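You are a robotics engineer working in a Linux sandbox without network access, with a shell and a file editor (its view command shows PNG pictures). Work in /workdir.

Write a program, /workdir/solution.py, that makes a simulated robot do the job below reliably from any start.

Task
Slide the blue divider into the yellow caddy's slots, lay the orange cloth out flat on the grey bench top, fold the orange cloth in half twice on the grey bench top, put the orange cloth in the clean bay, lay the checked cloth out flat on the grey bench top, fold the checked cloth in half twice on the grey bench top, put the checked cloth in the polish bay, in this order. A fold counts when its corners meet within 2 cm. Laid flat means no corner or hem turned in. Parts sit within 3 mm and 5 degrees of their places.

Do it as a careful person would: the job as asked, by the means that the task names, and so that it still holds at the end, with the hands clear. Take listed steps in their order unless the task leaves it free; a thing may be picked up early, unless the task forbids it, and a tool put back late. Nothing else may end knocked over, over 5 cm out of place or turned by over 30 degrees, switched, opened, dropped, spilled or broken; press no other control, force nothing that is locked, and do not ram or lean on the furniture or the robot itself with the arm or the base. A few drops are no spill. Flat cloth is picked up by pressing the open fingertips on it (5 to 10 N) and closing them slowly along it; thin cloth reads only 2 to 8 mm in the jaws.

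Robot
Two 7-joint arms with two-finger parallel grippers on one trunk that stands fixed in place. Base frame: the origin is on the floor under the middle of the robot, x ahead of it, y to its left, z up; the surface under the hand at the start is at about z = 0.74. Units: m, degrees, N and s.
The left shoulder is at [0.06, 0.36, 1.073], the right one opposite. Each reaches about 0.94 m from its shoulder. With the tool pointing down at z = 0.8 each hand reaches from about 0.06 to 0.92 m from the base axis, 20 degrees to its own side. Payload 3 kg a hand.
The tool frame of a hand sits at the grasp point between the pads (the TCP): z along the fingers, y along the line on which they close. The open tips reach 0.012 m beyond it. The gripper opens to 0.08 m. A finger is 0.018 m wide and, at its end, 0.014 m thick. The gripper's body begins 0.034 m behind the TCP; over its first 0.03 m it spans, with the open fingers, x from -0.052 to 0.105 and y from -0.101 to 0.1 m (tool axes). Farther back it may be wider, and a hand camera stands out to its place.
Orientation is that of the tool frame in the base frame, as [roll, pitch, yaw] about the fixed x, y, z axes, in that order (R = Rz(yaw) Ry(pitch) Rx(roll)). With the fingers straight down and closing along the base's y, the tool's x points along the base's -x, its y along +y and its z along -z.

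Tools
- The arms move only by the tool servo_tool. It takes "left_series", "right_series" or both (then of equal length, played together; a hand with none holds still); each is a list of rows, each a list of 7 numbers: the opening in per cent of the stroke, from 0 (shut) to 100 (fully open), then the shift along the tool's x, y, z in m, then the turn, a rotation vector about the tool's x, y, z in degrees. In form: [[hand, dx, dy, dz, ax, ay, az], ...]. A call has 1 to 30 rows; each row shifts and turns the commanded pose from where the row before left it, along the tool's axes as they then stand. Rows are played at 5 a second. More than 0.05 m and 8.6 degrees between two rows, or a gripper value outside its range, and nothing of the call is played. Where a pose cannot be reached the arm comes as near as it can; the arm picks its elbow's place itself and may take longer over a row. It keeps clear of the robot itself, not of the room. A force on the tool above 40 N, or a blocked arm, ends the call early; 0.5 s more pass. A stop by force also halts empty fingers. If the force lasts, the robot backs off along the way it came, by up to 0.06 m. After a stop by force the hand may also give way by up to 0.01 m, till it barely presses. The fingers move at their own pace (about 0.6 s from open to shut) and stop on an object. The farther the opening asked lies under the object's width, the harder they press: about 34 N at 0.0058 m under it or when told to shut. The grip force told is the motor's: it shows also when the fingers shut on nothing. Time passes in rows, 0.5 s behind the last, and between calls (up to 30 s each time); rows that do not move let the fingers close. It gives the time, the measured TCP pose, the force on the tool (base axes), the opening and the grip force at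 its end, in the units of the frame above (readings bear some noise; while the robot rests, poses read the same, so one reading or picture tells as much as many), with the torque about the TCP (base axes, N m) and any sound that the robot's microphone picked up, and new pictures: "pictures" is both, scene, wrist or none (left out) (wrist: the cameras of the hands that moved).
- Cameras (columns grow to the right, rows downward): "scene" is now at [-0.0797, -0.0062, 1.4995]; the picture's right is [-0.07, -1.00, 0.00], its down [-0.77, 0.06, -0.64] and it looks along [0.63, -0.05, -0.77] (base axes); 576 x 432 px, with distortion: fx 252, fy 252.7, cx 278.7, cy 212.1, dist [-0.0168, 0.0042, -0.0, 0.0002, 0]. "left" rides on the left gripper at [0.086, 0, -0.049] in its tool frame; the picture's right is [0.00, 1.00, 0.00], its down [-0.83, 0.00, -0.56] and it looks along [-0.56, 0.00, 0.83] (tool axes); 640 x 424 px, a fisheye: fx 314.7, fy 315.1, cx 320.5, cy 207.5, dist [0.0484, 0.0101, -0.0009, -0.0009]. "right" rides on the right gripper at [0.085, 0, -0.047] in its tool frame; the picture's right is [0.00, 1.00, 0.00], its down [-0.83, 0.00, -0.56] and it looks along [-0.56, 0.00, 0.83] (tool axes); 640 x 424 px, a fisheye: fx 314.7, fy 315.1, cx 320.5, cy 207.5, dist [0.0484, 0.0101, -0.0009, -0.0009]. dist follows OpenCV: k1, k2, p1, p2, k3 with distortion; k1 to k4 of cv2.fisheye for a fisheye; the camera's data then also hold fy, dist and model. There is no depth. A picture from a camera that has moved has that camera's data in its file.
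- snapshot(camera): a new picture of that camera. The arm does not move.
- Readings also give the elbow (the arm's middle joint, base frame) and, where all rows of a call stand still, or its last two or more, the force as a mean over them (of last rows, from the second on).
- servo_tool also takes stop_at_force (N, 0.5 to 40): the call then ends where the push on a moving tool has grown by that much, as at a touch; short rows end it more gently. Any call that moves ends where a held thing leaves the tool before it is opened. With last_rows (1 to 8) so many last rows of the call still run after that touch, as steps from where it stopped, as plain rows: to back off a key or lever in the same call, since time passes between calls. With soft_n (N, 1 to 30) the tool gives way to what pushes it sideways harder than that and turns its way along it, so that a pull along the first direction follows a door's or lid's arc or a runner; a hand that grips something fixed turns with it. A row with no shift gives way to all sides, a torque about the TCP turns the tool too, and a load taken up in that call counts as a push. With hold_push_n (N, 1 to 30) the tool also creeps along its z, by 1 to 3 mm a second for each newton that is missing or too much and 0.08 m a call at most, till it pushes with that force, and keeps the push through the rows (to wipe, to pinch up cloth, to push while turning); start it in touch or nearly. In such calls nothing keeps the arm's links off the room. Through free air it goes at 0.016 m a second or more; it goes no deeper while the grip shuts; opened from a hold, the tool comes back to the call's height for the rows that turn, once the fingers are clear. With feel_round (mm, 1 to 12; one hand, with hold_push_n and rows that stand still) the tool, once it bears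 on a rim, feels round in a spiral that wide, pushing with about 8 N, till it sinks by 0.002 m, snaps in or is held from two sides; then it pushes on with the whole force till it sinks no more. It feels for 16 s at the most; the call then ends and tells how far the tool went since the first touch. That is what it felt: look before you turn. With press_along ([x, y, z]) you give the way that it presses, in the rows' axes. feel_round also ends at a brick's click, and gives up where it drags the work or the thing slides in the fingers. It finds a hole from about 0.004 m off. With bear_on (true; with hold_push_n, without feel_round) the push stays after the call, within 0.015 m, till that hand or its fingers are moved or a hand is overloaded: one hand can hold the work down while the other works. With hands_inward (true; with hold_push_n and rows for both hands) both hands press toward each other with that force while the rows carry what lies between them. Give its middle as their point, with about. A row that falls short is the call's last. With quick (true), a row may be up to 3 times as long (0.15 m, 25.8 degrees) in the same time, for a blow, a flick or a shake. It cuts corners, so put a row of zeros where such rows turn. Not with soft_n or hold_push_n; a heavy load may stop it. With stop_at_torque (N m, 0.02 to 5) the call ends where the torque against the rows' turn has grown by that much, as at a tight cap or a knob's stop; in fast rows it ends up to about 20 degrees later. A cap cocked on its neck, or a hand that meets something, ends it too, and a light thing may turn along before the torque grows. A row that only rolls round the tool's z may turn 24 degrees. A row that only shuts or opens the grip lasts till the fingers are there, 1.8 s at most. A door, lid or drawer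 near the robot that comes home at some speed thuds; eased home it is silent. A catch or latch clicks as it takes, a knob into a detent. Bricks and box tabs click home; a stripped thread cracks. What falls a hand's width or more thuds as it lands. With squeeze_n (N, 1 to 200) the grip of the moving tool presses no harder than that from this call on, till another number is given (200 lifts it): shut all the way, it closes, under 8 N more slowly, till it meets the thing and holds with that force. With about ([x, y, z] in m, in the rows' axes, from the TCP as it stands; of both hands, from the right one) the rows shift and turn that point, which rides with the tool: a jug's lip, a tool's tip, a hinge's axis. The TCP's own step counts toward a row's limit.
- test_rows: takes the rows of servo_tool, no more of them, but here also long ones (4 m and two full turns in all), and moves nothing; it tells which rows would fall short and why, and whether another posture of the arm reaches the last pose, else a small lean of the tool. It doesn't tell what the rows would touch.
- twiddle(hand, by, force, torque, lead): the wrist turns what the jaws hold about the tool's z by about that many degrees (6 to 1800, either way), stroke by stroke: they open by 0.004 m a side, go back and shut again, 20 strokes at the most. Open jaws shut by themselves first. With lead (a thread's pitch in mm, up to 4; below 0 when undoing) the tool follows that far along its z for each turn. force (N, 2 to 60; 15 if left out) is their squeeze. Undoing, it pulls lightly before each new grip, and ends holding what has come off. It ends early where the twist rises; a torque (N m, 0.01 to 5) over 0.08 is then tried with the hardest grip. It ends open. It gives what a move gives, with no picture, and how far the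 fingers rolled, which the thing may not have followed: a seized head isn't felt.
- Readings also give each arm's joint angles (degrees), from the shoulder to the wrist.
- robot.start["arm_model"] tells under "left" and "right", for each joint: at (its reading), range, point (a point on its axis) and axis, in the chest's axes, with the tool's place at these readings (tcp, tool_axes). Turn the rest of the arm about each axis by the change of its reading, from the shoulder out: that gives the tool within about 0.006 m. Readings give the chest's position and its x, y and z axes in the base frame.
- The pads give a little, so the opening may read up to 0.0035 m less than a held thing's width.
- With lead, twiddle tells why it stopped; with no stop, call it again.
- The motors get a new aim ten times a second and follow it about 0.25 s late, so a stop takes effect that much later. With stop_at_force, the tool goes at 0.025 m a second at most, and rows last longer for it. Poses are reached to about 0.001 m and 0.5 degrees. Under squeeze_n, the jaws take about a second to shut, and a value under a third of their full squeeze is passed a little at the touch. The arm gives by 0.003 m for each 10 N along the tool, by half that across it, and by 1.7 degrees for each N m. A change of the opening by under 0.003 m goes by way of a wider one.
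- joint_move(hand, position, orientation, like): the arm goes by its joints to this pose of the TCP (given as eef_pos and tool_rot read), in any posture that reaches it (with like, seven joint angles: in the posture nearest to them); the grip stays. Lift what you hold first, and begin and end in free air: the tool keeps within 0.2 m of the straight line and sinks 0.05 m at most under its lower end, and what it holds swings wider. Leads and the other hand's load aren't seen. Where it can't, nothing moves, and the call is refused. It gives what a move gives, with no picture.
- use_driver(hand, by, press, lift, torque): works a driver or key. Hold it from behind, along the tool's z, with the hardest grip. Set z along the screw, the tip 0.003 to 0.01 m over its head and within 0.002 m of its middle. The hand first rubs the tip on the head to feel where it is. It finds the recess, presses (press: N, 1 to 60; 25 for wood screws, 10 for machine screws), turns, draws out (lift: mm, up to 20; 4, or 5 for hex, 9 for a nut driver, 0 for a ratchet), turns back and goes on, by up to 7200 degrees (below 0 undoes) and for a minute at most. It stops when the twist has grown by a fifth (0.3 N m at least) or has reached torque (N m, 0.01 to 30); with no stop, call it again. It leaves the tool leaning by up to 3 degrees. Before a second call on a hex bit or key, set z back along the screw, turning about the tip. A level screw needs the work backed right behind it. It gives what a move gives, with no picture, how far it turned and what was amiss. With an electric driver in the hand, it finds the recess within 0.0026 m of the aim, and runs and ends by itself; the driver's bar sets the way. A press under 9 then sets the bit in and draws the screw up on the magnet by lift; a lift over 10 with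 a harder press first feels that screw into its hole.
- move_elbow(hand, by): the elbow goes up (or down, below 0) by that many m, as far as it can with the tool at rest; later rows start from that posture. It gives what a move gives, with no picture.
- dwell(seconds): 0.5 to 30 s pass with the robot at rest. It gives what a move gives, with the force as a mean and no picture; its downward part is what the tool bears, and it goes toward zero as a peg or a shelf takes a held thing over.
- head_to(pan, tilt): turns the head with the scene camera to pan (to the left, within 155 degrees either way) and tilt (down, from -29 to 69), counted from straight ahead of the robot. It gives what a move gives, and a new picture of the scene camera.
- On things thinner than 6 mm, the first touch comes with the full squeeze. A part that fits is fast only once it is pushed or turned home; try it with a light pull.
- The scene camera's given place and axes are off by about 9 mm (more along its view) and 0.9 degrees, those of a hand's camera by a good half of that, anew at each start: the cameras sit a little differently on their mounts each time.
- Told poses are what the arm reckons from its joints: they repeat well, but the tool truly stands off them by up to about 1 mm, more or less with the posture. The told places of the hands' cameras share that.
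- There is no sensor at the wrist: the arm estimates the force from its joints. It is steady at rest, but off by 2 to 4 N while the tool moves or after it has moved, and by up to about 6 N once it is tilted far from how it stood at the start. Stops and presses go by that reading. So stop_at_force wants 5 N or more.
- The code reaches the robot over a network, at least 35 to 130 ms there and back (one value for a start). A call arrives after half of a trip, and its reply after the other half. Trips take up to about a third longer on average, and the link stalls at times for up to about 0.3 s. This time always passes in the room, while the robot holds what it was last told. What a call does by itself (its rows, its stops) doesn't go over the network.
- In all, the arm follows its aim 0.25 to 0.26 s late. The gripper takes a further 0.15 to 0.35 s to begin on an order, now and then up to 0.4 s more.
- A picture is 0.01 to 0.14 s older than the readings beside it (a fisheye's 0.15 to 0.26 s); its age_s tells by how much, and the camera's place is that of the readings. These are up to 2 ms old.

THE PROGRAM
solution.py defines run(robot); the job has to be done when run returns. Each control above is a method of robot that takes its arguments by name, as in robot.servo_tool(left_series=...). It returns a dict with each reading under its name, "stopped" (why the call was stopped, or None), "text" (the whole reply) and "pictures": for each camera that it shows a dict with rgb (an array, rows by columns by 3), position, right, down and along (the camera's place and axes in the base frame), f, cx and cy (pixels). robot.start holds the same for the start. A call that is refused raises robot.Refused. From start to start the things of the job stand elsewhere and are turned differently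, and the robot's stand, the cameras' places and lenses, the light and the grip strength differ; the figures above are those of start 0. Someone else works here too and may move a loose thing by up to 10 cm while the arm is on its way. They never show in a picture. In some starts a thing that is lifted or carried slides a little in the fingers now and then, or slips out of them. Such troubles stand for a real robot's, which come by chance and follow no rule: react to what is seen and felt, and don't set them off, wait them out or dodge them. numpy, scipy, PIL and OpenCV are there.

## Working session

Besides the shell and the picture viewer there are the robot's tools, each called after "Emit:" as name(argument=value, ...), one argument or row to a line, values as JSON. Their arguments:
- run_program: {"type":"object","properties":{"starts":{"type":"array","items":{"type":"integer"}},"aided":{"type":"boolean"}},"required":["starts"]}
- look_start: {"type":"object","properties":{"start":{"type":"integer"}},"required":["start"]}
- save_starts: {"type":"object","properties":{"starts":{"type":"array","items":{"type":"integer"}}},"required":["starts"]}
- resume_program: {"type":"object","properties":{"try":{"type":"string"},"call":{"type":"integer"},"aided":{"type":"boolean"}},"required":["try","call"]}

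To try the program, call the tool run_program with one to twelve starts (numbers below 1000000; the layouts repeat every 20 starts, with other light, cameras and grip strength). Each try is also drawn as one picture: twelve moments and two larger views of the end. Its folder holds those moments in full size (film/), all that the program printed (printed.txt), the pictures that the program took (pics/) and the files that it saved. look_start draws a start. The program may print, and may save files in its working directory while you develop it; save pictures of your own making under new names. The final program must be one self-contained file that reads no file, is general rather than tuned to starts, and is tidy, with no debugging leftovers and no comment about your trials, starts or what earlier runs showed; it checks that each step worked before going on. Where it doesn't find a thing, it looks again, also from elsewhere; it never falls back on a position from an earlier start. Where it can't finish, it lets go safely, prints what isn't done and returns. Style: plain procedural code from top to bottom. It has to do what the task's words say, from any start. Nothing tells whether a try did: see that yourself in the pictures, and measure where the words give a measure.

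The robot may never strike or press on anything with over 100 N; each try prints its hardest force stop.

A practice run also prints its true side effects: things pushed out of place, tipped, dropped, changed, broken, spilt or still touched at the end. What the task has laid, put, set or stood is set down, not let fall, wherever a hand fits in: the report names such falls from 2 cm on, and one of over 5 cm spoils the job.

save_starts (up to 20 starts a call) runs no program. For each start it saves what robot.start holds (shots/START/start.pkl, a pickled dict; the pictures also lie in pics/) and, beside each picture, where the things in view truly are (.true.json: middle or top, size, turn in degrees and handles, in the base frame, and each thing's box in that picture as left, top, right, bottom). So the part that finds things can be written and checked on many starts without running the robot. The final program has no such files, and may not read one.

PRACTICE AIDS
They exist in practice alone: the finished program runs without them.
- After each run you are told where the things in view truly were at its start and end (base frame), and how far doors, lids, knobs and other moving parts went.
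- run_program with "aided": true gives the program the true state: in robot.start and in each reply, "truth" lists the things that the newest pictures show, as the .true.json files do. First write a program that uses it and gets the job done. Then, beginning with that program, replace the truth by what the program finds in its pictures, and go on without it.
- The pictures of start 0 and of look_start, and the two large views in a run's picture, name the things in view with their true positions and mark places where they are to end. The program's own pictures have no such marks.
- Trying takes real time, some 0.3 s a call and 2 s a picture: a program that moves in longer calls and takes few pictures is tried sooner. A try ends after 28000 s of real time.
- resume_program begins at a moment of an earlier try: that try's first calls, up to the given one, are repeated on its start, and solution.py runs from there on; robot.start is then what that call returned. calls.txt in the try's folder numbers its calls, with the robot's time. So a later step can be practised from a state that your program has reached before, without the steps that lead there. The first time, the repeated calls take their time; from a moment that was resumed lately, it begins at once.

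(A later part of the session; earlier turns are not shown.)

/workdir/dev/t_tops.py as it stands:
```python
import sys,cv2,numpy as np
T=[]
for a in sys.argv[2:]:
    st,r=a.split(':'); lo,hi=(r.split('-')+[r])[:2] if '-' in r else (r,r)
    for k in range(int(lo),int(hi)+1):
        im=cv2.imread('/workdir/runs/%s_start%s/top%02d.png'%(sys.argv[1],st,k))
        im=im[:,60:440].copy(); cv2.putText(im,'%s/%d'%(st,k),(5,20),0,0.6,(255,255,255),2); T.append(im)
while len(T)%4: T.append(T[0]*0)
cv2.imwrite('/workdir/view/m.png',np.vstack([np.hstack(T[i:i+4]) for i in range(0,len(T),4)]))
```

Emit:
run_program(
  starts=[224,225,226,227,228,229,230,231,232,233,234,235],
  aided=true,
)

```text
start 224: the program ran to its end; ended at 390 s after 168 calls; force stops 0; side effects: none; picture: runs/073_start224/film.png
truly, at the start (base frame, m): blue divider middle [0.44, 0.369, 0.78], turned -91.0 degrees; orange cloth middle [0.462, -0.321, 0.758], its own corners [[0.439, -0.339, 0.741], [0.4, -0.256, 0.741], [0.488, -0.233, 0.741], [0.535, -0.401, 0.741]], 30% lying open; grey bench top top [0.695, 0.245, 0.74], turned 90.0 degrees; clean bay top [0.62, 0.2, 0.744], turned -180.0 degrees; checked cloth middle [0.688, -0.305, 0.757], its own corners [[0.744, -0.353, 0.744], [0.733, -0.242, 0.743], [0.68, -0.193, 0.744], [0.653, -0.366, 0.745]], 27% lying open; polish bay top [0.43, 0.2, 0.744], turned -180.0 degrees; yellow wiper caddy middle [0.525, 0.2, 0.767], turned -180.0 degrees; divider rest middle [0.44, 0.369, 0.751], turned -91.0 degrees
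truly, at the end (base frame, m): blue divider middle [0.44, 0.367, 0.78], turned -91.0 degrees; orange cloth middle [0.478, -0.468, 0.752], its own corners [[0.432, -0.436, 0.741], [0.393, -0.402, 0.752], [0.497, -0.365, 0.75], [0.592, -0.548, 0.741]], 35% lying open; grey bench top top [0.695, 0.245, 0.74], turned 90.0 degrees; clean bay top [0.62, 0.2, 0.744], turned -180.0 degrees; checked cloth middle [0.419, 0.185, 0.748], its own corners [[0.344, 0.228, 0.745], [0.344, 0.238, 0.745], [0.343, 0.242, 0.747], [0.346, 0.241, 0.75]], 26% lying open; polish bay top [0.43, 0.2, 0.744], turned -180.0 degrees; yellow wiper caddy middle [0.525, 0.2, 0.767], turned -180.0 degrees; divider rest middle [0.44, 0.369, 0.751], turned -91.0 degrees
end

start 225: the program ran to its end; ended at 465 s after 175 calls; force stops 0; side effects: none; picture: runs/073_start225/film.png
truly, at the start (base frame, m): blue divider middle [0.511, 0.443, 0.78], turned -91.0 degrees; orange cloth middle [0.462, -0.271, 0.758], its own corners [[0.439, -0.289, 0.741], [0.4, -0.206, 0.741], [0.488, -0.183, 0.741], [0.535, -0.351, 0.741]], 30% lying open; grey bench top top [0.695, 0.295, 0.74], turned 90.0 degrees; clean bay top [0.62, 0.25, 0.744], turned -180.0 degrees; checked cloth middle [0.688, -0.255, 0.757], its own corners [[0.744, -0.303, 0.744], [0.733, -0.192, 0.743], [0.68, -0.143, 0.744], [0.653, -0.316, 0.745]], 27% lying open; polish bay top [0.43, 0.25, 0.744], turned -180.0 degrees; yellow wiper caddy middle [0.525, 0.25, 0.767], turned -180.0 degrees; divider rest middle [0.511, 0.443, 0.751], turned -91.0 degrees
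truly, at the end (base frame, m): blue divider middle [0.511, 0.443, 0.78], turned -91.0 degrees; orange cloth middle [0.476, -0.418, 0.752], its own corners [[0.424, -0.36, 0.741], [0.388, -0.352, 0.754], [0.494, -0.317, 0.748], [0.591, -0.493, 0.741]], 34% lying open; grey bench top top [0.695, 0.295, 0.74], turned 90.0 degrees; clean bay top [0.62, 0.25, 0.744], turned -180.0 degrees; checked cloth middle [0.375, -0.125, 0.735], its own corners [[0.291, 0.011, 0.685], [0.502, 0.004, 0.741], [0.502, -0.268, 0.745], [0.282, -0.249, 0.679]], 79% lying open; polish bay top [0.43, 0.25, 0.744], turned -180.0 degrees; yellow wiper caddy middle [0.525, 0.25, 0.767], turned -180.0 degrees
end

start 226: the program ran to its end; ended at 453 s after 178 calls; force stops 0; side effects: none; picture: runs/073_start226/film.png
truly, at the start (base frame, m): blue divider middle [0.488, 0.399, 0.78], turned -96.0 degrees; orange cloth middle [0.462, -0.271, 0.758], its own corners [[0.439, -0.289, 0.741], [0.4, -0.206, 0.741], [0.488, -0.183, 0.741], [0.535, -0.351, 0.741]], 30% lying open; grey bench top top [0.695, 0.295, 0.74], turned 90.0 degrees; clean bay top [0.62, 0.25, 0.744], turned -180.0 degrees; checked cloth middle [0.688, -0.255, 0.757], its own corners [[0.744, -0.303, 0.744], [0.733, -0.192, 0.743], [0.68, -0.143, 0.744], [0.653, -0.316, 0.745]], 27% lying open; polish bay top [0.43, 0.25, 0.744], turned -180.0 degrees; yellow wiper caddy middle [0.525, 0.25, 0.767], turned -180.0 degrees; divider rest middle [0.488, 0.399, 0.751], turned -96.0 degrees
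truly, at the end (base frame, m): blue divider middle [0.488, 0.399, 0.78], turned -96.0 degrees; orange cloth middle [0.479, -0.415, 0.751], its own corners [[0.423, -0.352, 0.741], [0.393, -0.35, 0.744], [0.494, -0.314, 0.749], [0.588, -0.503, 0.741]], 34% lying open; grey bench top top [0.695, 0.295, 0.74], turned 90.0 degrees; clean bay top [0.62, 0.25, 0.744], turned -180.0 degrees; checked cloth middle [0.362, -0.123, 0.729], its own corners [[0.288, -0.249, 0.654], [0.475, -0.268, 0.745], [0.496, 0.005, 0.741], [0.284, 0.022, 0.674]], 74% lying open; polish bay top [0.43, 0.25, 0.744], turned -180.0 degrees; yellow wiper caddy middle [0.525, 0.25, 0.767], turned -180.0 degrees; divider rest middle [0.488, 0.399, 0.751], turned -96.0 degrees
end

start 227: the program ran to its end; ended at 433 s after 189 calls; force stops 0; side effects: none; picture: runs/073_start227/film.png
truly, at the start (base frame, m): blue divider middle [0.537, 0.366, 0.78], turned -104.0 degrees; orange cloth middle [0.462, -0.321, 0.758], its own corners [[0.439, -0.339, 0.741], [0.4, -0.256, 0.741], [0.488, -0.233, 0.741], [0.535, -0.401, 0.741]], 30% lying open; grey bench top top [0.695, 0.245, 0.74], turned 90.0 degrees; clean bay top [0.62, 0.2, 0.744], turned -180.0 degrees; checked cloth middle [0.688, -0.305, 0.757], its own corners [[0.744, -0.353, 0.744], [0.733, -0.242, 0.743], [0.68, -0.193, 0.744], [0.653, -0.366, 0.745]], 27% lying open; polish bay top [0.43, 0.2, 0.744], turned -180.0 degrees; yellow wiper caddy middle [0.525, 0.2, 0.767], turned -180.0 degrees; divider rest middle [0.537, 0.366, 0.751], turned -104.0 degrees
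truly, at the end (base frame, m): blue divider middle [0.537, 0.366, 0.78], turned -104.0 degrees; orange cloth middle [0.478, -0.468, 0.752], its own corners [[0.432, -0.435, 0.741], [0.388, -0.406, 0.754], [0.494, -0.365, 0.748], [0.594, -0.542, 0.741]], 34% lying open; grey bench top top [0.695, 0.245, 0.74], turned 90.0 degrees; clean bay top [0.62, 0.2, 0.744], turned -180.0 degrees; checked cloth middle [0.426, 0.195, 0.748], its own corners [[0.353, 0.257, 0.747], [0.352, 0.25, 0.75], [0.356, 0.243, 0.745], [0.353, 0.255, 0.745]], 27% lying open; polish bay top [0.43, 0.2, 0.744], turned -180.0 degrees; yellow wiper caddy middle [0.525, 0.2, 0.767], turned -180.0 degrees; divider rest middle [0.537, 0.366, 0.751], turned -104.0 degrees
end

start 228: the program ran to its end; ended at 418 s after 179 calls; force stops 0; side effects: none; picture: runs/073_start228/film.png
truly, at the start (base frame, m): blue divider middle [0.445, 0.351, 0.78], turned -103.0 degrees; orange cloth middle [0.462, -0.321, 0.758], its own corners [[0.438, -0.339, 0.741], [0.4, -0.256, 0.741], [0.488, -0.233, 0.741], [0.535, -0.401, 0.741]], 30% lying open; grey bench top top [0.695, 0.245, 0.74], turned 90.0 degrees; clean bay top [0.62, 0.2, 0.744], turned 180.0 degrees; checked cloth middle [0.688, -0.306, 0.757], its own corners [[0.744, -0.354, 0.744], [0.733, -0.243, 0.743], [0.68, -0.193, 0.744], [0.653, -0.367, 0.745]], 27% lying open; polish bay top [0.43, 0.2, 0.744], turned 180.0 degrees; yellow wiper caddy middle [0.525, 0.2, 0.767], turned 180.0 degrees; divider rest middle [0.445, 0.351, 0.751], turned -103.0 degrees
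truly, at the end (base frame, m): blue divider middle [0.445, 0.351, 0.78], turned -103.0 degrees; orange cloth middle [0.479, -0.469, 0.752], its own corners [[0.429, -0.415, 0.741], [0.39, -0.404, 0.757], [0.496, -0.366, 0.749], [0.594, -0.547, 0.741]], 35% lying open; grey bench top top [0.695, 0.245, 0.74], turned 90.0 degrees; clean bay top [0.62, 0.2, 0.744], turned -180.0 degrees; checked cloth middle [0.426, 0.193, 0.749], its own corners [[0.359, 0.255, 0.746], [0.369, 0.254, 0.745], [0.349, 0.249, 0.748], [0.354, 0.256, 0.747]], 27% lying open; polish bay top [0.43, 0.2, 0.744], turned -180.0 degrees; yellow wiper caddy middle [0.525, 0.2, 0.767], turned -180.0 degrees; divider rest middle [0.445, 0.351, 0.751], turned -103.0 degrees
end

start 229: the program ran to its end; ended at 468 s after 203 calls; force stops 0; side effects: none; picture: runs/073_start229/film.png
truly, at the start (base frame, m): blue divider middle [0.46, 0.365, 0.78], turned -90.0 degrees; orange cloth middle [0.462, -0.321, 0.758], its own corners [[0.439, -0.339, 0.741], [0.4, -0.256, 0.741], [0.488, -0.233, 0.741], [0.535, -0.401, 0.741]], 30% lying open; grey bench top top [0.695, 0.245, 0.74], turned 90.0 degrees; clean bay top [0.62, 0.2, 0.744], turned -180.0 degrees; checked cloth middle [0.688, -0.305, 0.757], its own corners [[0.744, -0.353, 0.744], [0.733, -0.242, 0.743], [0.68, -0.193, 0.744], [0.653, -0.366, 0.745]], 27% lying open; polish bay top [0.43, 0.2, 0.744], turned -180.0 degrees; yellow wiper caddy middle [0.525, 0.2, 0.767], turned -180.0 degrees; divider rest middle [0.46, 0.365, 0.751], turned -90.0 degrees
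truly, at the end (base frame, m): blue divider middle [0.46, 0.365, 0.78], turned -90.0 degrees; orange cloth middle [0.478, -0.47, 0.752], its own corners [[0.431, -0.441, 0.741], [0.387, -0.409, 0.75], [0.495, -0.362, 0.749], [0.595, -0.529, 0.741]], 35% lying open; grey bench top top [0.695, 0.245, 0.74], turned 90.0 degrees; clean bay top [0.62, 0.2, 0.744], turned -180.0 degrees; checked cloth middle [0.607, -0.14, 0.745], its own corners [[0.681, -0.271, 0.749], [0.676, -0.051, 0.756], [0.528, 0.015, 0.741], [0.459, -0.248, 0.741]], 75% lying open; polish bay top [0.43, 0.2, 0.744], turned -180.0 degrees; yellow wiper caddy middle [0.525, 0.2, 0.767], turned -180.0 degrees; hex key set middle [1.045, -0.29, 0.754], turned 102.0 degrees; oil can middle [1.005, -0.479, 0.833], turned -110.0 degrees
end

start 230: the program ran to its end; ended at 445 s after 182 calls; force stops 0; side effects: none; picture: runs/073_start230/film.png
truly, at the start (base frame, m): blue divider middle [0.49, 0.349, 0.78], turned -58.0 degrees; orange cloth middle [0.412, -0.371, 0.758], its own corners [[0.388, -0.389, 0.741], [0.35, -0.306, 0.741], [0.438, -0.283, 0.741], [0.485, -0.451, 0.741]], 30% lying open; grey bench top top [0.645, 0.195, 0.74], turned 90.0 degrees; clean bay top [0.57, 0.15, 0.744], turned 180.0 degrees; checked cloth middle [0.638, -0.356, 0.757], its own corners [[0.694, -0.404, 0.744], [0.683, -0.293, 0.743], [0.63, -0.243, 0.744], [0.603, -0.417, 0.745]], 27% lying open; polish bay top [0.38, 0.15, 0.744], turned 180.0 degrees; yellow wiper caddy middle [0.475, 0.15, 0.767], turned 180.0 degrees; divider rest middle [0.49, 0.349, 0.751], turned -58.0 degrees
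truly, at the end (base frame, m): blue divider middle [0.49, 0.349, 0.78], turned -58.0 degrees; orange cloth middle [0.474, -0.523, 0.752], its own corners [[0.413, -0.497, 0.741], [0.376, -0.469, 0.752], [0.496, -0.419, 0.75], [0.597, -0.57, 0.741]], 34% lying open; grey bench top top [0.645, 0.195, 0.74], turned 90.0 degrees; clean bay top [0.57, 0.15, 0.744], turned 180.0 degrees; checked cloth middle [0.311, -0.214, 0.728], its own corners [[0.447, -0.339, 0.747], [0.422, -0.066, 0.741], [0.233, -0.092, 0.648], [0.239, -0.363, 0.673]], 74% lying open; polish bay top [0.38, 0.15, 0.744], turned 180.0 degrees; yellow wiper caddy middle [0.475, 0.15, 0.767], turned 180.0 degrees
end

start 231: the program ran to its end; ended at 360 s after 162 calls; force stops 0; side effects: none; picture: runs/073_start231/film.png
truly, at the start (base frame, m): blue divider middle [0.551, 0.437, 0.78], turned -94.0 degrees; orange cloth middle [0.512, -0.271, 0.758], its own corners [[0.488, -0.289, 0.741], [0.45, -0.206, 0.741], [0.538, -0.183, 0.741], [0.585, -0.351, 0.741]], 30% lying open; grey bench top top [0.745, 0.295, 0.74], turned 90.0 degrees; clean bay top [0.67, 0.25, 0.744], turned 180.0 degrees; checked cloth middle [0.738, -0.256, 0.757], its own corners [[0.794, -0.304, 0.744], [0.783, -0.193, 0.743], [0.73, -0.143, 0.744], [0.703, -0.317, 0.745]], 27% lying open; polish bay top [0.48, 0.25, 0.744], turned 180.0 degrees; yellow wiper caddy middle [0.575, 0.25, 0.767], turned 180.0 degrees; divider rest middle [0.551, 0.437, 0.751], turned -94.0 degrees
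truly, at the end (base frame, m): blue divider middle [0.551, 0.437, 0.78], turned -94.0 degrees; orange cloth middle [0.481, -0.419, 0.752], its own corners [[0.453, -0.362, 0.741], [0.401, -0.346, 0.751], [0.498, -0.318, 0.749], [0.587, -0.51, 0.742]], 36% lying open; grey bench top top [0.745, 0.295, 0.74], turned 90.0 degrees; clean bay top [0.67, 0.25, 0.744], turned -180.0 degrees; checked cloth middle [0.474, 0.248, 0.748], its own corners [[0.402, 0.309, 0.754], [0.402, 0.311, 0.752], [0.407, 0.308, 0.745], [0.405, 0.301, 0.745]], 26% lying open; polish bay top [0.48, 0.25, 0.744], turned -180.0 degrees; yellow wiper caddy middle [0.575, 0.25, 0.767], turned -180.0 degrees; divider rest middle [0.551, 0.437, 0.751], turned -94.0 degrees
end

start 232: the program ran to its end; ended at 376 s after 166 calls; force stops 0; side effects: none; picture: runs/073_start232/film.png
truly, at the start (base frame, m): blue divider middle [0.516, 0.373, 0.78], turned -112.0 degrees; orange cloth middle [0.462, -0.321, 0.758], its own corners [[0.439, -0.339, 0.741], [0.4, -0.256, 0.741], [0.488, -0.233, 0.741], [0.535, -0.401, 0.741]], 30% lying open; grey bench top top [0.695, 0.245, 0.74], turned 90.0 degrees; clean bay top [0.62, 0.2, 0.744], turned -180.0 degrees; checked cloth middle [0.688, -0.305, 0.757], its own corners [[0.744, -0.353, 0.744], [0.733, -0.242, 0.743], [0.68, -0.193, 0.744], [0.653, -0.366, 0.745]], 27% lying open; polish bay top [0.43, 0.2, 0.744], turned -180.0 degrees; yellow wiper caddy middle [0.525, 0.2, 0.767], turned -180.0 degrees; divider rest middle [0.516, 0.373, 0.751], turned -112.0 degrees
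truly, at the end (base frame, m): blue divider middle [0.516, 0.373, 0.78], turned -112.0 degrees; orange cloth middle [0.477, -0.471, 0.752], its own corners [[0.427, -0.447, 0.741], [0.391, -0.408, 0.744], [0.494, -0.367, 0.747], [0.578, -0.559, 0.741]], 36% lying open; grey bench top top [0.695, 0.245, 0.74], turned 90.0 degrees; clean bay top [0.62, 0.2, 0.744], turned -180.0 degrees; checked cloth middle [0.423, 0.198, 0.748], its own corners [[0.361, 0.262, 0.745], [0.358, 0.256, 0.745], [0.354, 0.261, 0.751], [0.355, 0.266, 0.747]], 27% lying open; polish bay top [0.43, 0.2, 0.744], turned -180.0 degrees; yellow wiper caddy middle [0.525, 0.2, 0.767], turned -180.0 degrees; divider rest middle [0.516, 0.373, 0.751], turned -112.0 degrees
end

start 233: the program ran to its end; ended at 303 s after 135 calls; force stops 1, the hardest at 40 N; side effects: none; picture: runs/073_start233/film.png
truly, at the start (base frame, m): blue divider middle [0.593, 0.392, 0.78], turned -91.0 degrees; orange cloth middle [0.512, -0.271, 0.758], its own corners [[0.489, -0.289, 0.741], [0.45, -0.206, 0.741], [0.538, -0.183, 0.741], [0.585, -0.351, 0.741]], 30% lying open; grey bench top top [0.745, 0.295, 0.74], turned 90.0 degrees; clean bay top [0.67, 0.25, 0.744], turned -180.0 degrees; checked cloth middle [0.738, -0.255, 0.757], its own corners [[0.794, -0.303, 0.744], [0.783, -0.192, 0.743], [0.73, -0.143, 0.744], [0.703, -0.316, 0.745]], 27% lying open; polish bay top [0.48, 0.25, 0.744], turned -180.0 degrees; yellow wiper caddy middle [0.575, 0.25, 0.767], turned -180.0 degrees; divider rest middle [0.593, 0.392, 0.751], turned -91.0 degrees
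truly, at the end (base frame, m): blue divider middle [0.593, 0.389, 0.78], turned -91.0 degrees; orange cloth middle [0.479, -0.42, 0.754], its own corners [[0.442, -0.42, 0.741], [0.403, -0.354, 0.743], [0.497, -0.314, 0.748], [0.59, -0.494, 0.741]], 33% lying open; grey bench top top [0.745, 0.295, 0.74], turned 90.0 degrees; clean bay top [0.67, 0.25, 0.744], turned -180.0 degrees; checked cloth middle [0.472, 0.24, 0.748], its own corners [[0.4, 0.298, 0.746], [0.404, 0.294, 0.745], [0.393, 0.291, 0.75], [0.397, 0.299, 0.748]], 26% lying open; polish bay top [0.48, 0.25, 0.744], turned -180.0 degrees; yellow wiper caddy middle [0.575, 0.25, 0.767], turned -180.0 degrees; divider rest middle [0.593, 0.392, 0.751], turned -91.0 degrees
end

start 234: the program ran to its end; ended at 328 s after 143 calls; force stops 0; side effects: none; picture: runs/073_start234/film.png
truly, at the start (base frame, m): blue divider middle [0.442, 0.423, 0.78], turned -105.0 degrees; orange cloth middle [0.412, -0.271, 0.758], its own corners [[0.389, -0.289, 0.741], [0.35, -0.206, 0.741], [0.438, -0.183, 0.741], [0.485, -0.351, 0.741]], 30% lying open; grey bench top top [0.645, 0.295, 0.74], turned 90.0 degrees; clean bay top [0.57, 0.25, 0.744], turned -180.0 degrees; checked cloth middle [0.638, -0.255, 0.757], its own corners [[0.694, -0.303, 0.744], [0.683, -0.192, 0.743], [0.63, -0.143, 0.744], [0.603, -0.316, 0.745]], 27% lying open; polish bay top [0.38, 0.25, 0.744], turned -180.0 degrees; yellow wiper caddy middle [0.475, 0.25, 0.767], turned -180.0 degrees; divider rest middle [0.442, 0.423, 0.751], turned -105.0 degrees
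truly, at the end (base frame, m): blue divider middle [0.442, 0.423, 0.78], turned -105.0 degrees; orange cloth middle [0.475, -0.42, 0.752], its own corners [[0.416, -0.39, 0.741], [0.38, -0.36, 0.755], [0.495, -0.317, 0.748], [0.592, -0.484, 0.741]], 34% lying open; grey bench top top [0.645, 0.295, 0.74], turned 90.0 degrees; clean bay top [0.57, 0.25, 0.744], turned -180.0 degrees; checked cloth middle [0.372, 0.243, 0.748], its own corners [[0.303, 0.294, 0.745], [0.297, 0.296, 0.752], [0.297, 0.305, 0.746], [0.302, 0.307, 0.745]], 27% lying open; polish bay top [0.38, 0.25, 0.744], turned -180.0 degrees; yellow wiper caddy middle [0.475, 0.25, 0.767], turned -180.0 degrees; divider rest middle [0.442, 0.423, 0.751], turned -105.0 degrees; oil can middle [0.955, -0.429, 0.833], turned -110.0 degrees; hex key set middle [0.995, -0.24, 0.754], turned 102.0 degrees
end

start 235: the program ran to its end; ended at 504 s after 219 calls; force stops 0; side effects: none; picture: runs/073_start235/film.png
truly, at the start (base frame, m): blue divider middle [0.597, 0.384, 0.78], turned -73.0 degrees; orange cloth middle [0.512, -0.321, 0.758], its own corners [[0.489, -0.339, 0.741], [0.45, -0.256, 0.741], [0.538, -0.233, 0.741], [0.585, -0.401, 0.741]], 30% lying open; grey bench top top [0.745, 0.245, 0.74], turned 90.0 degrees; clean bay top [0.67, 0.2, 0.744], turned -180.0 degrees; checked cloth middle [0.738, -0.305, 0.757], its own corners [[0.794, -0.353, 0.744], [0.783, -0.242, 0.743], [0.73, -0.193, 0.744], [0.703, -0.366, 0.745]], 27% lying open; polish bay top [0.48, 0.2, 0.744], turned -180.0 degrees; yellow wiper caddy middle [0.575, 0.2, 0.767], turned -180.0 degrees; divider rest middle [0.597, 0.384, 0.751], turned -73.0 degrees
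truly, at the end (base frame, m): blue divider middle [0.597, 0.382, 0.78], turned -73.0 degrees; orange cloth middle [0.481, -0.469, 0.753], its own corners [[0.445, -0.452, 0.741], [0.409, -0.403, 0.742], [0.497, -0.368, 0.747], [0.584, -0.554, 0.741]], 34% lying open; grey bench top top [0.745, 0.245, 0.74], turned 90.0 degrees; clean bay top [0.67, 0.2, 0.744], turned -180.0 degrees; checked cloth middle [0.47, 0.196, 0.748], its own corners [[0.399, 0.248, 0.745], [0.4, 0.257, 0.747], [0.396, 0.255, 0.749], [0.397, 0.25, 0.76]], 26% lying open; polish bay top [0.48, 0.2, 0.744], turned -180.0 degrees; yellow wiper caddy middle [0.575, 0.2, 0.767], turned -180.0 degrees; divider rest middle [0.597, 0.384, 0.751], turned -73.0 degrees
end
```

```bash
cd /workdir; cp -r src dev/src_073; python3 dev/t_line.py 073
```

```text
224 VV 4:.30V 5:.31P[2.6/0] 6:.32P[2.6/2.6] 7:.53P[2.6/2] 8:.70 9:.76[2/2.6]H2 10:.77S 11:.97bb 12:.97 <F1[2/2] 13:ok3> <F2~[3.9]d[4.4] 14:ok8>[3.9][3.6] STOWED14 ##CHECKED 390## t=390 

225 VV 4:.28V 5:.30P[0/2.6] 6:.31P^^[3.4/4.3] 7:.46P[2/7] 8:.47 9:.48P^[2/3.9]^~! 10:.17P^[4.7/8] 11:.27P^[2.6/2] 12:.26P^[3.2/4.2]^~! 13:.19D^[7] 14:.19P[10/2] 15:.27P[2.7/3.0] 16:.74[2.6/2]H2 t=461 

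226 VV 4:.29V 5:.31P[4.4/8] 6:.50P[2/2] 7:.42P[10/11] 8:.33P[11/2.6] 9:.31P[2/2] 10:.90^[2/2.6]H2 11:.78S 12:.96 <F1[3.5/4.8]R U.92 14:.92[2/5.3]H0 15:.74S 16:.96b 17:.98 <F1[5.1/5.1]R U.91 19:.91[2/2]H0 t=449 

227 VV 4:.29V 5:.30P[2/2] 6:.61P[2.7/2] 7:.59P[3.2/2] 8:.59P[3.7/2] 9:.67 10:.69P[2/2] 11:.87[2/10]H2 12:.83S 13:.98b 14:.98 <F1[2/2] 15:ok5> <F2[3.5]d[4.3] 16:ok15>[3.7][3.5] STOWED14 ##CHECKED 433## t=433 

228 VV 4:.30V 5:.31P^^[3.0/0] 6:.32P^[2.6/2] 7:.60P[3.0/2] 8:.62 9:.62[2/2.6]H0 10:.57P[2.6/2.6] 11:.77[2.6/2]H2 12:.77S 13:.98 <F1[2/2] 14:ok8> <F2^[3.6]d[4.3] 15:ok8>[3.3][4.0] STOWED21 ##CHECKED 418## t=418 

229 VV 4:.30V 5:.31P[2/2] 6:.59 7:.59P^[2/0] 8:.58 9:.59P[2/2] 10:.78[2/2]H2 11:.74S 12:.96bb 13:.96 <F1[2/2] 14:ok9> <F2[3.2]d[3.2] 15:BAD39> U.29^^[10/3.4] 17:.30P[3.2/2] 18:.37P~^[2/3.4] 19:.35P[9/2] t=466 

230 VV 4:.30V 5:.32P[2.6/2] 6:.58P[4.2/3.0] 7:.59~ 8:.59^[2/3.4]H2 9:.75[6/10]H2 10:.69S 11:.89S 12:.90~ 13:.89[2/3.6]H2 14:.73S 15:1.04S 16:1.01b 17:1.00 <F1[2/4.4]R U.95 19:.96b 20:.96[2/2]H0 t=440 

231 VV 4:.30V 5:.32P^[3.5/0] 6:.32P[2.7/0] 7:.32P[3.1/2] 8:.55 9:.66P[2/2.7] 10:.88^[2/2]H2 11:.74S 12:.97 <F1[2/2] 13:ok3> <F2[3.5]d[3.9] 14:ok12>[3.1][3.5] STOWED13 ##CHECKED 360## t=360 

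232 VV 4:.30V 5:.32P^[3.7/2] 6:.56P[2.8/2] 7:.68 8:.68[11/2.8]H2 9:.86[2.8/10]H2 10:.82S 11:.99b 12:.99 <F1[2/2] 13:ok4> <F2[3.1]d[4.0] 14:ok10>[2.8][3.7] STOWED11 ##CHECKED 376## t=376 

233 VV 4:.31V 5:.32P[3.2/3.5] 6:.56P[2/2] 7:.88*[2/2]H2 8:.79S 9:.98 <F1[2/2] 10:ok4> <F2[6]d[3.8] 11:ok11>[4.2][3.8] STOWED12 ##CHECKED 303## t=303 

234 VV 4:.30V 5:.38P[2/2] 6:.93[2/2.9]H0 7:.67S 8:.96S 9:.99 <F1[2/2] 10:ok5> <F2[2]R 11:ok5>[3.2]d[4.0] 12:ok18>[3.2][3.6] STOWED14 ##CHECKED 327## t=327 

235 VV 4:.29V 5:.30P~~~ 6:.30D[3.7] 7:.35P[4.0/2] 8:.50P[2.8/2.8] 9:.43D[3.1] 10:.35P^[2/2] 11:.95b 12:.95[2/2]H0 13:.64[2/2]H0 14:.88^[2/2]H2 15:.75S 16:.97 <F1[2/2] 17:ok18> <F2[3.4]d[4.7] 18:ok15>[3.4][4.3] STOWED15 ##CHECKED 504## t=504 
```

```bash
cd /workdir && grep -h -B3 -A2 "STOP call\|SHORT" runs/073_start225/log.txt | grep -v "seen" | cut -c1-270 | head -70; echo ======; grep -h -B2 -A1 "SHORT" runs/073_start235/log.txt runs/073_start230/log.txt | grep -v seen | cut -c1-330; grep -h ^survey runs/073_start*/log.txt | cut -c1-100
```

```text
score 3.15
pair [ 0.541 -0.025] [ 0.674 -0.172] off true [ 3. 48.]
touch #47 t=103(279) | L [0.5233, -0.0456, 0.7555] F[-0.1, 2.2, 4.6] w40.0 | R [0.6536, -0.1657, 0.7556] F[-0.9, -0.9, 6.5] w40.0 elb 0.24 [10, 42, 8, 108, -10, 30, -113]
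   STOP call 48 stopped in row 8 (right hand): the held thing left the tool; the commanded pose is now the measured one
   STOP call 49 stopped in row 4 (left hand): the held thing left the tool; the commanded pose is now the measured one
pinch #50 t=112(318) | L [0.5239, -0.0461, 0.756] F[-1.1, -0.1, 5.3] w3.4 | R [0.6542, -0.1653, 0.7558] F[-1.9, -2.0, 4.4] w4.3 elb 0.24 [10, 42, 8, 108, -10, 30, -112]
taut 0.250 #53 t=120(358) | L [0.5793, -0.0067, 1.0236] F[1.1, -2.7, 0.3] w3.2 | R [0.5797, -0.2553, 1.0223] F[-1.1, 2.8, -1.2] w4.2 elb 0.20 [6, 0, 6, 126, 0, 53, -79]
--
score 4.24
pair [ 0.481 -0.117] [0.62  0.016] off true [4. 5.]
touch #79 t=189(590) | L [0.6265, -0.0143, 0.7551] F[1.0, 0.9, 2.9] w39.6 | R [0.5031, -0.1398, 0.7556] F[-2.4, -1.4, 6.6] w39.4 elb 0.32 [40, 30, -10, 135, 18, 16, -32]
   STOP call 80 stopped in row 9 (right hand): the held thing left the tool; the commanded pose is now the measured one
pinch #81 t=201(636) | L [0.6269, -0.0149, 0.7547] F[-0.7, -0.3, 2.9] w2.3 | R [0.5037, -0.1389, 0.7557] F[-0.3, -0.5, 6.1] w3.9 elb 0.32 [40, 30, -10, 135, 17, 16, -32]
   STOP call 84 stopped in row 23 (right hand): the held thing left the tool; the commanded pose is now the measured one
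   SHORT [[0.001, 0.031, 0.0, 0.3, 0.1, 0.0]] stopped in row 23 (right hand): the held thing left the tool; the commanded pose is now the measured one
taut 0.259 #84 t=209(667) | L [0.5804, -0.0052, 1.0235] F[0.5, 0.3, -0.3] w2.3 | R [0.5814, -0.2636, 1.0222] F[-1.4, -1.2, -0.8] w0.0 elb 0.20 [28, 0, -18, 126, 0, 54, -79]
SET DOWN #84 t=209(667) | L [0.5804, -0.0052, 1.0235] F[0.5, 0.3, -0.3] w2.3 | R [0.5814, -0.2636, 1.0222] F[-1.4, -1.2, -0.8] w0.0 elb 0.20 [28, 0, -18, 126, 0, 54, -79]
--
score 0.95
pair [0.528 0.017] [ 0.632 -0.082] off true [34. 35.]
touch #91 t=223(699) | L [0.5426, 0.0113, 0.756] F[1.1, 0.4, 5.7] w40.0 | R [0.615, -0.0783, 0.7579] F[-1.7, -2.1, 10.3] w40.2 elb 0.29 [23, 42, 2, 106, 15, 36, -116]
   STOP call 92 stopped in row 10 (left hand): the held thing left the tool; the commanded pose is now the measured one
pinch #93 t=234(749) | L [0.5434, 0.0112, 0.7555] F[-0.5, 0.4, 5.1] w4.7 | R [0.6155, -0.0781, 0.7581] F[-1.9, -1.1, 7.1] w7.9 elb 0.29 [23, 42, 2, 106, 15, 35, -116]
taut 0.133 #96 t=240(776) | L [0.5794, -0.0073, 1.0252] F[0.6, -2.1, -0.5] w4.6 | R [0.5805, -0.1379, 1.0236] F[-1.1, 0.5, -0.2] w6.9 elb 0.22 [22, 4, -1, 121, 12, 52, -76]
--
score 3.44
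pair [ 0.553 -0.049] [ 0.658 -0.168] off true [ 4. 37.]
touch #104 t=259(842) | L [0.5832, -0.0419, 0.756] F[1.0, 0.5, 1.3] w40.0 | R [0.6742, -0.1436, 0.7578] F[-2.4, -2.6, 9.1] w39.6 elb 0.28 [20, 45, -1, 100, 10, 36, -121]
   STOP call 105 stopped in row 10 (right hand): the held thing left the tool; the commanded pose is now the measured one
pinch #106 t=267(872) | L [0.5836, -0.0426, 0.7562] F[0.6, 1.8, 4.2] w2.6 | R [0.6762, -0.1427, 0.758] F[-1.8, -1.4, 7.1] w2.5 elb 0.28 [20, 46, -1, 99, 10, 37, -120]
taut 0.211 #109 t=276(908) | L [0.5781, -0.0093, 1.0239] F[0.6, -4.5, -1.3] w2.6 | R [0.5801, -0.2158, 1.024] F[-0.7, 3.1, -0.8] w2.3 elb 0.21 [22, 1, -7, 124, 3, 54, -78]
--
score 2.92
pair [0.679 0.02 ] [ 0.693 -0.217] off true [ 7. 98.]
touch #117 t=301(981) | L [0.6825, -0.0132, 0.7531] F[0.1, 1.0, 3.9] w40.0 | R [0.6823, -0.2072, 0.7565] F[-3.2, -1.4, 7.4] w39.4 elb 0.27 [21, 44, -7, 104, 9, 32, -82]
   STOP call 118 stopped in row 9 (right hand): the held thing left the tool; the commanded pose is now the measured one
pinch #119 t=312(1021) | L [0.6833, -0.0136, 0.753] F[-0.1, 0.7, 4.2] w3.2 | R [0.6835, -0.2071, 0.7571] F[-2.3, -1.5, 5.6] w4.2 elb 0.27 [20, 44, -7, 104, 9, 32, -82]
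   STOP call 122 stopped in row 23 (right hand): the held thing left the tool; the commanded pose is now the measured one
   SHORT [[0.001, 0.011, 0.001, 0.1, 0.1, 0.1]] stopped in row 23 (right hand): the held thing left the tool; the commanded pose is now the measured one
taut 0.279 #122 t=321(1054) | L [0.5801, -0.0045, 1.0225] F[0.6, 0.0, 0.2] w3.2 | R [0.5805, -0.2844, 1.0227] F[-0.8, -0.8, -0.6] w0.0 elb 0.19 [18, -1, -9, 127, 0, 54, -82]
SET DOWN #122 t=321(1054) | L [0.5801, -0.0045, 1.0225] F[0.6, 0.0, 0.2] w3.2 | R [0.5805, -0.2844, 1.0227] F[-0.8, -0.8, -0.6] w0.0 elb 0.19 [18, -1, -9, 127, 0, 54, -82]
--
score 2.82
draw [0.57  0.011] 19
touch #129 t=336(1091) | R [0.5705, 0.0119, 0.7581] F[-2.8, -0.2, 11.8] w49.7 elb 0.37 [44, 43, -8, 106, 9, 32, 11]
   STOP call 130 stopped in row 8 (right hand): the held thing left the tool; the commanded pose is now the measured one
pinch #131 t=347(1141) | R [0.5705, 0.0117, 0.7574] F[-1.8, -1.4, 5.6] w6.9 elb 0.37 [44, 43, -8, 106, 10, 32, 11]
look14 #138 t=367(1218) elb 0.28 [51, 12, -17, 95, -16, 88, -54]
======
score 1.56
pair [ 0.656 -0.135] [ 0.525 -0.237] off true [ 5. 25.]
   SHORT [[0.002, 0.002, 0.009, 0.205, 0.03, 0.2], [0.002, 0.0, 0.0, 0.205, 0.114, 0.2]] head pan, tilt: [-6.5, 47.4]
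   SHORT [[0.003, 0.003, 0.011, 0.105, 1.37, 0.1], [0.0, 0.0, 0.0, 0.195, 0.114, 0.2]] head pan, tilt: [-6.5, 47.4]
   SHORT [[0.002, 0.002, 0.044, 0.295, 2.4, 0.1], [0.0, 0.0, 0.045, 0.205, 0.086, 0.1]] head pan, tilt: [-6.5, 47.4]
look06 #45 t=91(229) elb 0.32 [41, 12, -9, 94, -18, 88, -55]
--
   straighten right [14.9, 10.3, 18.5, 96.5, -23.2, 87.9, -52.6]
touch #66 t=153(490) | L [0.5546, -0.1085, 0.7554] F[0.2, -0.9, 3.1] w20.0 | R [0.6249, -0.2523, 0.7542] F[0.3, 0.3, 3.5] w20.4 elb 0.35 [15, 37, -4, 119, 6, 24, -109]
   SHORT [[0.005, 0.012, 0.001, 6.0, 0.1, 0.1], [0.005, 0.004, 0.001, 4.5, 0.6, 0.2]] head pan, tilt: [-10.5, 51.1]
slid #67 t=158(510) | L [0.644, -0.1708, 0.7552] F[-0.8, 1.4, 4.2] w20.0 | R [0.5163, -0.269, 0.7541] F[4.5, -2.3, 7.0] w20.4 elb 0.38 [32, 28, -16, 140, 32, 14, -47]
--
turn -85
touch #114 t=278(813) | L [0.5051, -0.1165, 0.7532] F[-1.1, -0.6, 5.0] w20.0 | R [0.5978, -0.3047, 0.7547] F[0.3, -1.2, 4.3] w19.6 elb 0.31 [5, 33, 1, 127, -1, 20, -109]
   SHORT [[0.005, 0.008, 0.001, 4.5, 0.1, 0.3], [0.001, 0.001, 0.001, 0.1, 0.2, 0.2]] head pan, tilt: [-10.5, 51.1]
slid #115 t=283(828) | L [0.6644, -0.1615, 0.7529] F[0.3, 1.2, 3.5] w20.0 | R [0.4908, -0.2798, 0.7546] F[2.5, -2.9, 8.7] w19.4 elb 0.37 [28, 25, -12, 145, 27, 11, -41]
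survey 0.19 [0.5249 0.2007 0.0432] true [0.525, 0.2, 0.767] front 0.295 wall -0.591 {'clean': np.flo
survey 0.14 [0.5252 0.25   0.061 ] true [0.525, 0.25, 0.767] front 0.295 wall -0.542 {'clean': np.fl
survey 0.16 [ 0.5256  0.2504 -0.0258] true [0.525, 0.25, 0.767] front 0.296 wall -0.542 {'clean': np
survey 0.18 [0.5247 0.2017 0.0368] true [0.525, 0.2, 0.767] front 0.295 wall -0.590 {'clean': np.flo
survey 0.18 [ 0.5239  0.2003 -0.1118] true [0.525, 0.2, 0.767] front 0.294 wall -0.592 {'clean': np.
survey 0.18 [0.5251 0.2002 0.0468] true [0.525, 0.2, 0.767] front 0.295 wall -0.592 {'clean': np.flo
survey 0.21 [0.4752 0.1507 0.1099] true [0.475, 0.15, 0.767] front 0.247 wall -0.645 {'clean': np.fl
survey 0.16 [ 0.5748  0.25   -0.0535] true [0.575, 0.25, 0.767] front 0.345 wall -0.542 {'clean': np
survey 0.23 [0.5246 0.2005 0.1161] true [0.525, 0.2, 0.767] front 0.295 wall -0.591 {'clean': np.flo
survey 0.16 [0.5761 0.2496 0.0845] true [0.575, 0.25, 0.767] front 0.346 wall -0.542 {'clean': np.fl
survey 0.15 [ 0.475   0.2508 -0.0846] true [0.475, 0.25, 0.767] front 0.245 wall -0.541 {'clean': np
survey 0.2 [0.5746 0.2009 0.1013] true [0.575, 0.2, 0.767] front 0.347 wall -0.591 {'clean': np.floa
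```

```bash
cd /workdir && python3 dev/t_tops.py 073 226:11-19 230:14-20; grep -h "flat?\|brushed\|^look\|^pinch\|gathered" runs/073_start226/log.txt | sed 's/elb.*//' | cut -c1-170 | tail -24; echo;  grep -h "flat?\|brushed\|^look\|^pinch\|gathered\|^slide" runs/073_start230/log.txt | sed 's/elb.*//' | cut -c1-170 | tail -22
```

```text
look09 #87 t=216(673) 
pinch #90 t=227(697) | L [0.6114, -0.1434, 0.757] F[1.1, 0.6, 7.2] w2.4 | R [0.6724, -0.2568, 0.7546] F[0.5, -1.0, 6.2] w2.4 
look10 #99 t=247(753) 
pinch #103 t=260(778) | L [0.4537, 0.0179, 0.7539] F[-2.1, 0.9, 4.6] w2.4 | R [0.5052, -0.1768, 0.7537] F[-0.6, -2.0, 5.7] w2.6 
look11 #113 t=282(834) 
look12 #119 t=297(859) 
   flat? blunt 5.2 stray 3.8 [263. 270. 275. 272.] true [6. 7. 1. 0.]
pinch #122 t=312(889) | L [0.5534, -0.0097, 0.7541] F[-1.3, 0.1, 6.7] w3.5 | R [0.556, -0.2426, 0.7536] F[-1.2, -1.1, 7.4] w4.8 
    gathered che [[439, -264, 741], [678, -259, 745], [672, 15, 741], [434, 12, 746]] open 0.89 top 0.755 sides [239, 274, 238, 276]
look13 #127 t=326(922) 
look14 #129 t=328(926) 
   flat? blunt 8.3 stray 5.8 [267. 261. 273. 256.] true [3. 3. 5. 5.]
pinch #132 t=345(962) | L [0.6478, -0.0121, 0.7539] F[-1.6, -0.2, 8.0] w2.2 | R [0.6526, -0.2369, 0.7535] F[-2.3, -1.8, 7.5] w5.3 
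look15 #142 t=366(1022) 
look16 #148 t=382(1052) 
brushed 5.7 #151 t=390(1067) | R [0.4185, -0.2513, 0.7558] F[0.1, -0.4, 1.4] w0.0 
look17 #155 t=395(1077) 
   flat? blunt 4.8 stray 3.6 [269. 274. 273. 271.] true [4. 1. 2. 3.]
pinch #160 t=413(1125) | L [0.5559, -0.0042, 0.7542] F[-0.1, -0.8, 5.0] w5.1 | R [0.5542, -0.2383, 0.7537] F[0.4, -1.2, 7.7] w5.1 
    gathered che [[670, -262, 743], [432, -254, 741], [438, 23, 741], [674, 16, 741]] open 0.88 top 0.755 sides [238, 277, 236, 278]
look18 #165 t=423(1145) 
look19 #167 t=425(1148) 
   flat? blunt 6.2 stray 4.2 [274. 248. 272. 255.] true [2. 1. 1. 2.]
pinch #170 t=437(1168) | L [0.6552, -0.0156, 0.7539] F[0.7, 0.5, 4.6] w2.4 | R [0.6437, -0.2424, 0.7537] F[-0.8, -1.1, 8.1] w2.4 

look11 #106 t=257(775) 
slide 0.455
look12 #112 t=272(806) 
   flat? blunt 5.2 stray 2.8 [244. 273. 250. 277.] true [ 3. 26. 29.  1.]
look13 #118 t=288(838) 
pinch #121 t=303(869) | L [0.4763, -0.1255, 0.7541] F[-0.6, 0.4, 6.5] w2.2 | R [0.5032, -0.3487, 0.7549] F[-2.2, -1.8, 10.1] w3.6 
look14 #133 t=327(929) 
slide 0.362
look15 #141 t=344(957) 
slide 0.441
look16 #147 t=359(982) 
brushed 5.7 #150 t=367(995) | L [0.419, -0.0811, 0.7558] F[0.7, -1.4, 0.3] w0.0 
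look17 #154 t=372(1003) 
   flat? blunt 4.9 stray 2.8 [273. 276. 276. 275.] true [2. 1. 4. 0.]
pinch #157 t=387(1033) | L [0.5561, -0.0988, 0.7534] F[1.9, -1.5, 3.3] w2.4 | R [0.5552, -0.3369, 0.754] F[-1.3, -0.6, 8.0] w4.4 
    gathered che [[432, -355, 741], [434, -79, 742], [674, -79, 742], [673, -356, 741]] open 0.88 top 0.758 sides [276, 240, 277, 241]
look18 #162 t=401(1066) 
look19 #164 t=403(1070) 
brushed 5.8 #167 t=411(1083) | R [0.4258, -0.3519, 0.7565] F[0.9, -0.4, 0.2] w0.0 
look20 #171 t=416(1093) 
   flat? blunt 6.0 stray 3.8 [273. 268. 275. 261.] true [2. 1. 3. 2.]
pinch #174 t=429(1120) | L [0.651, -0.1039, 0.7535] F[0.9, 0.8, 5.4] w2.2 | R [0.6494, -0.3363, 0.7539] F[1.7, -0.3, 6.8] w2.4 
```

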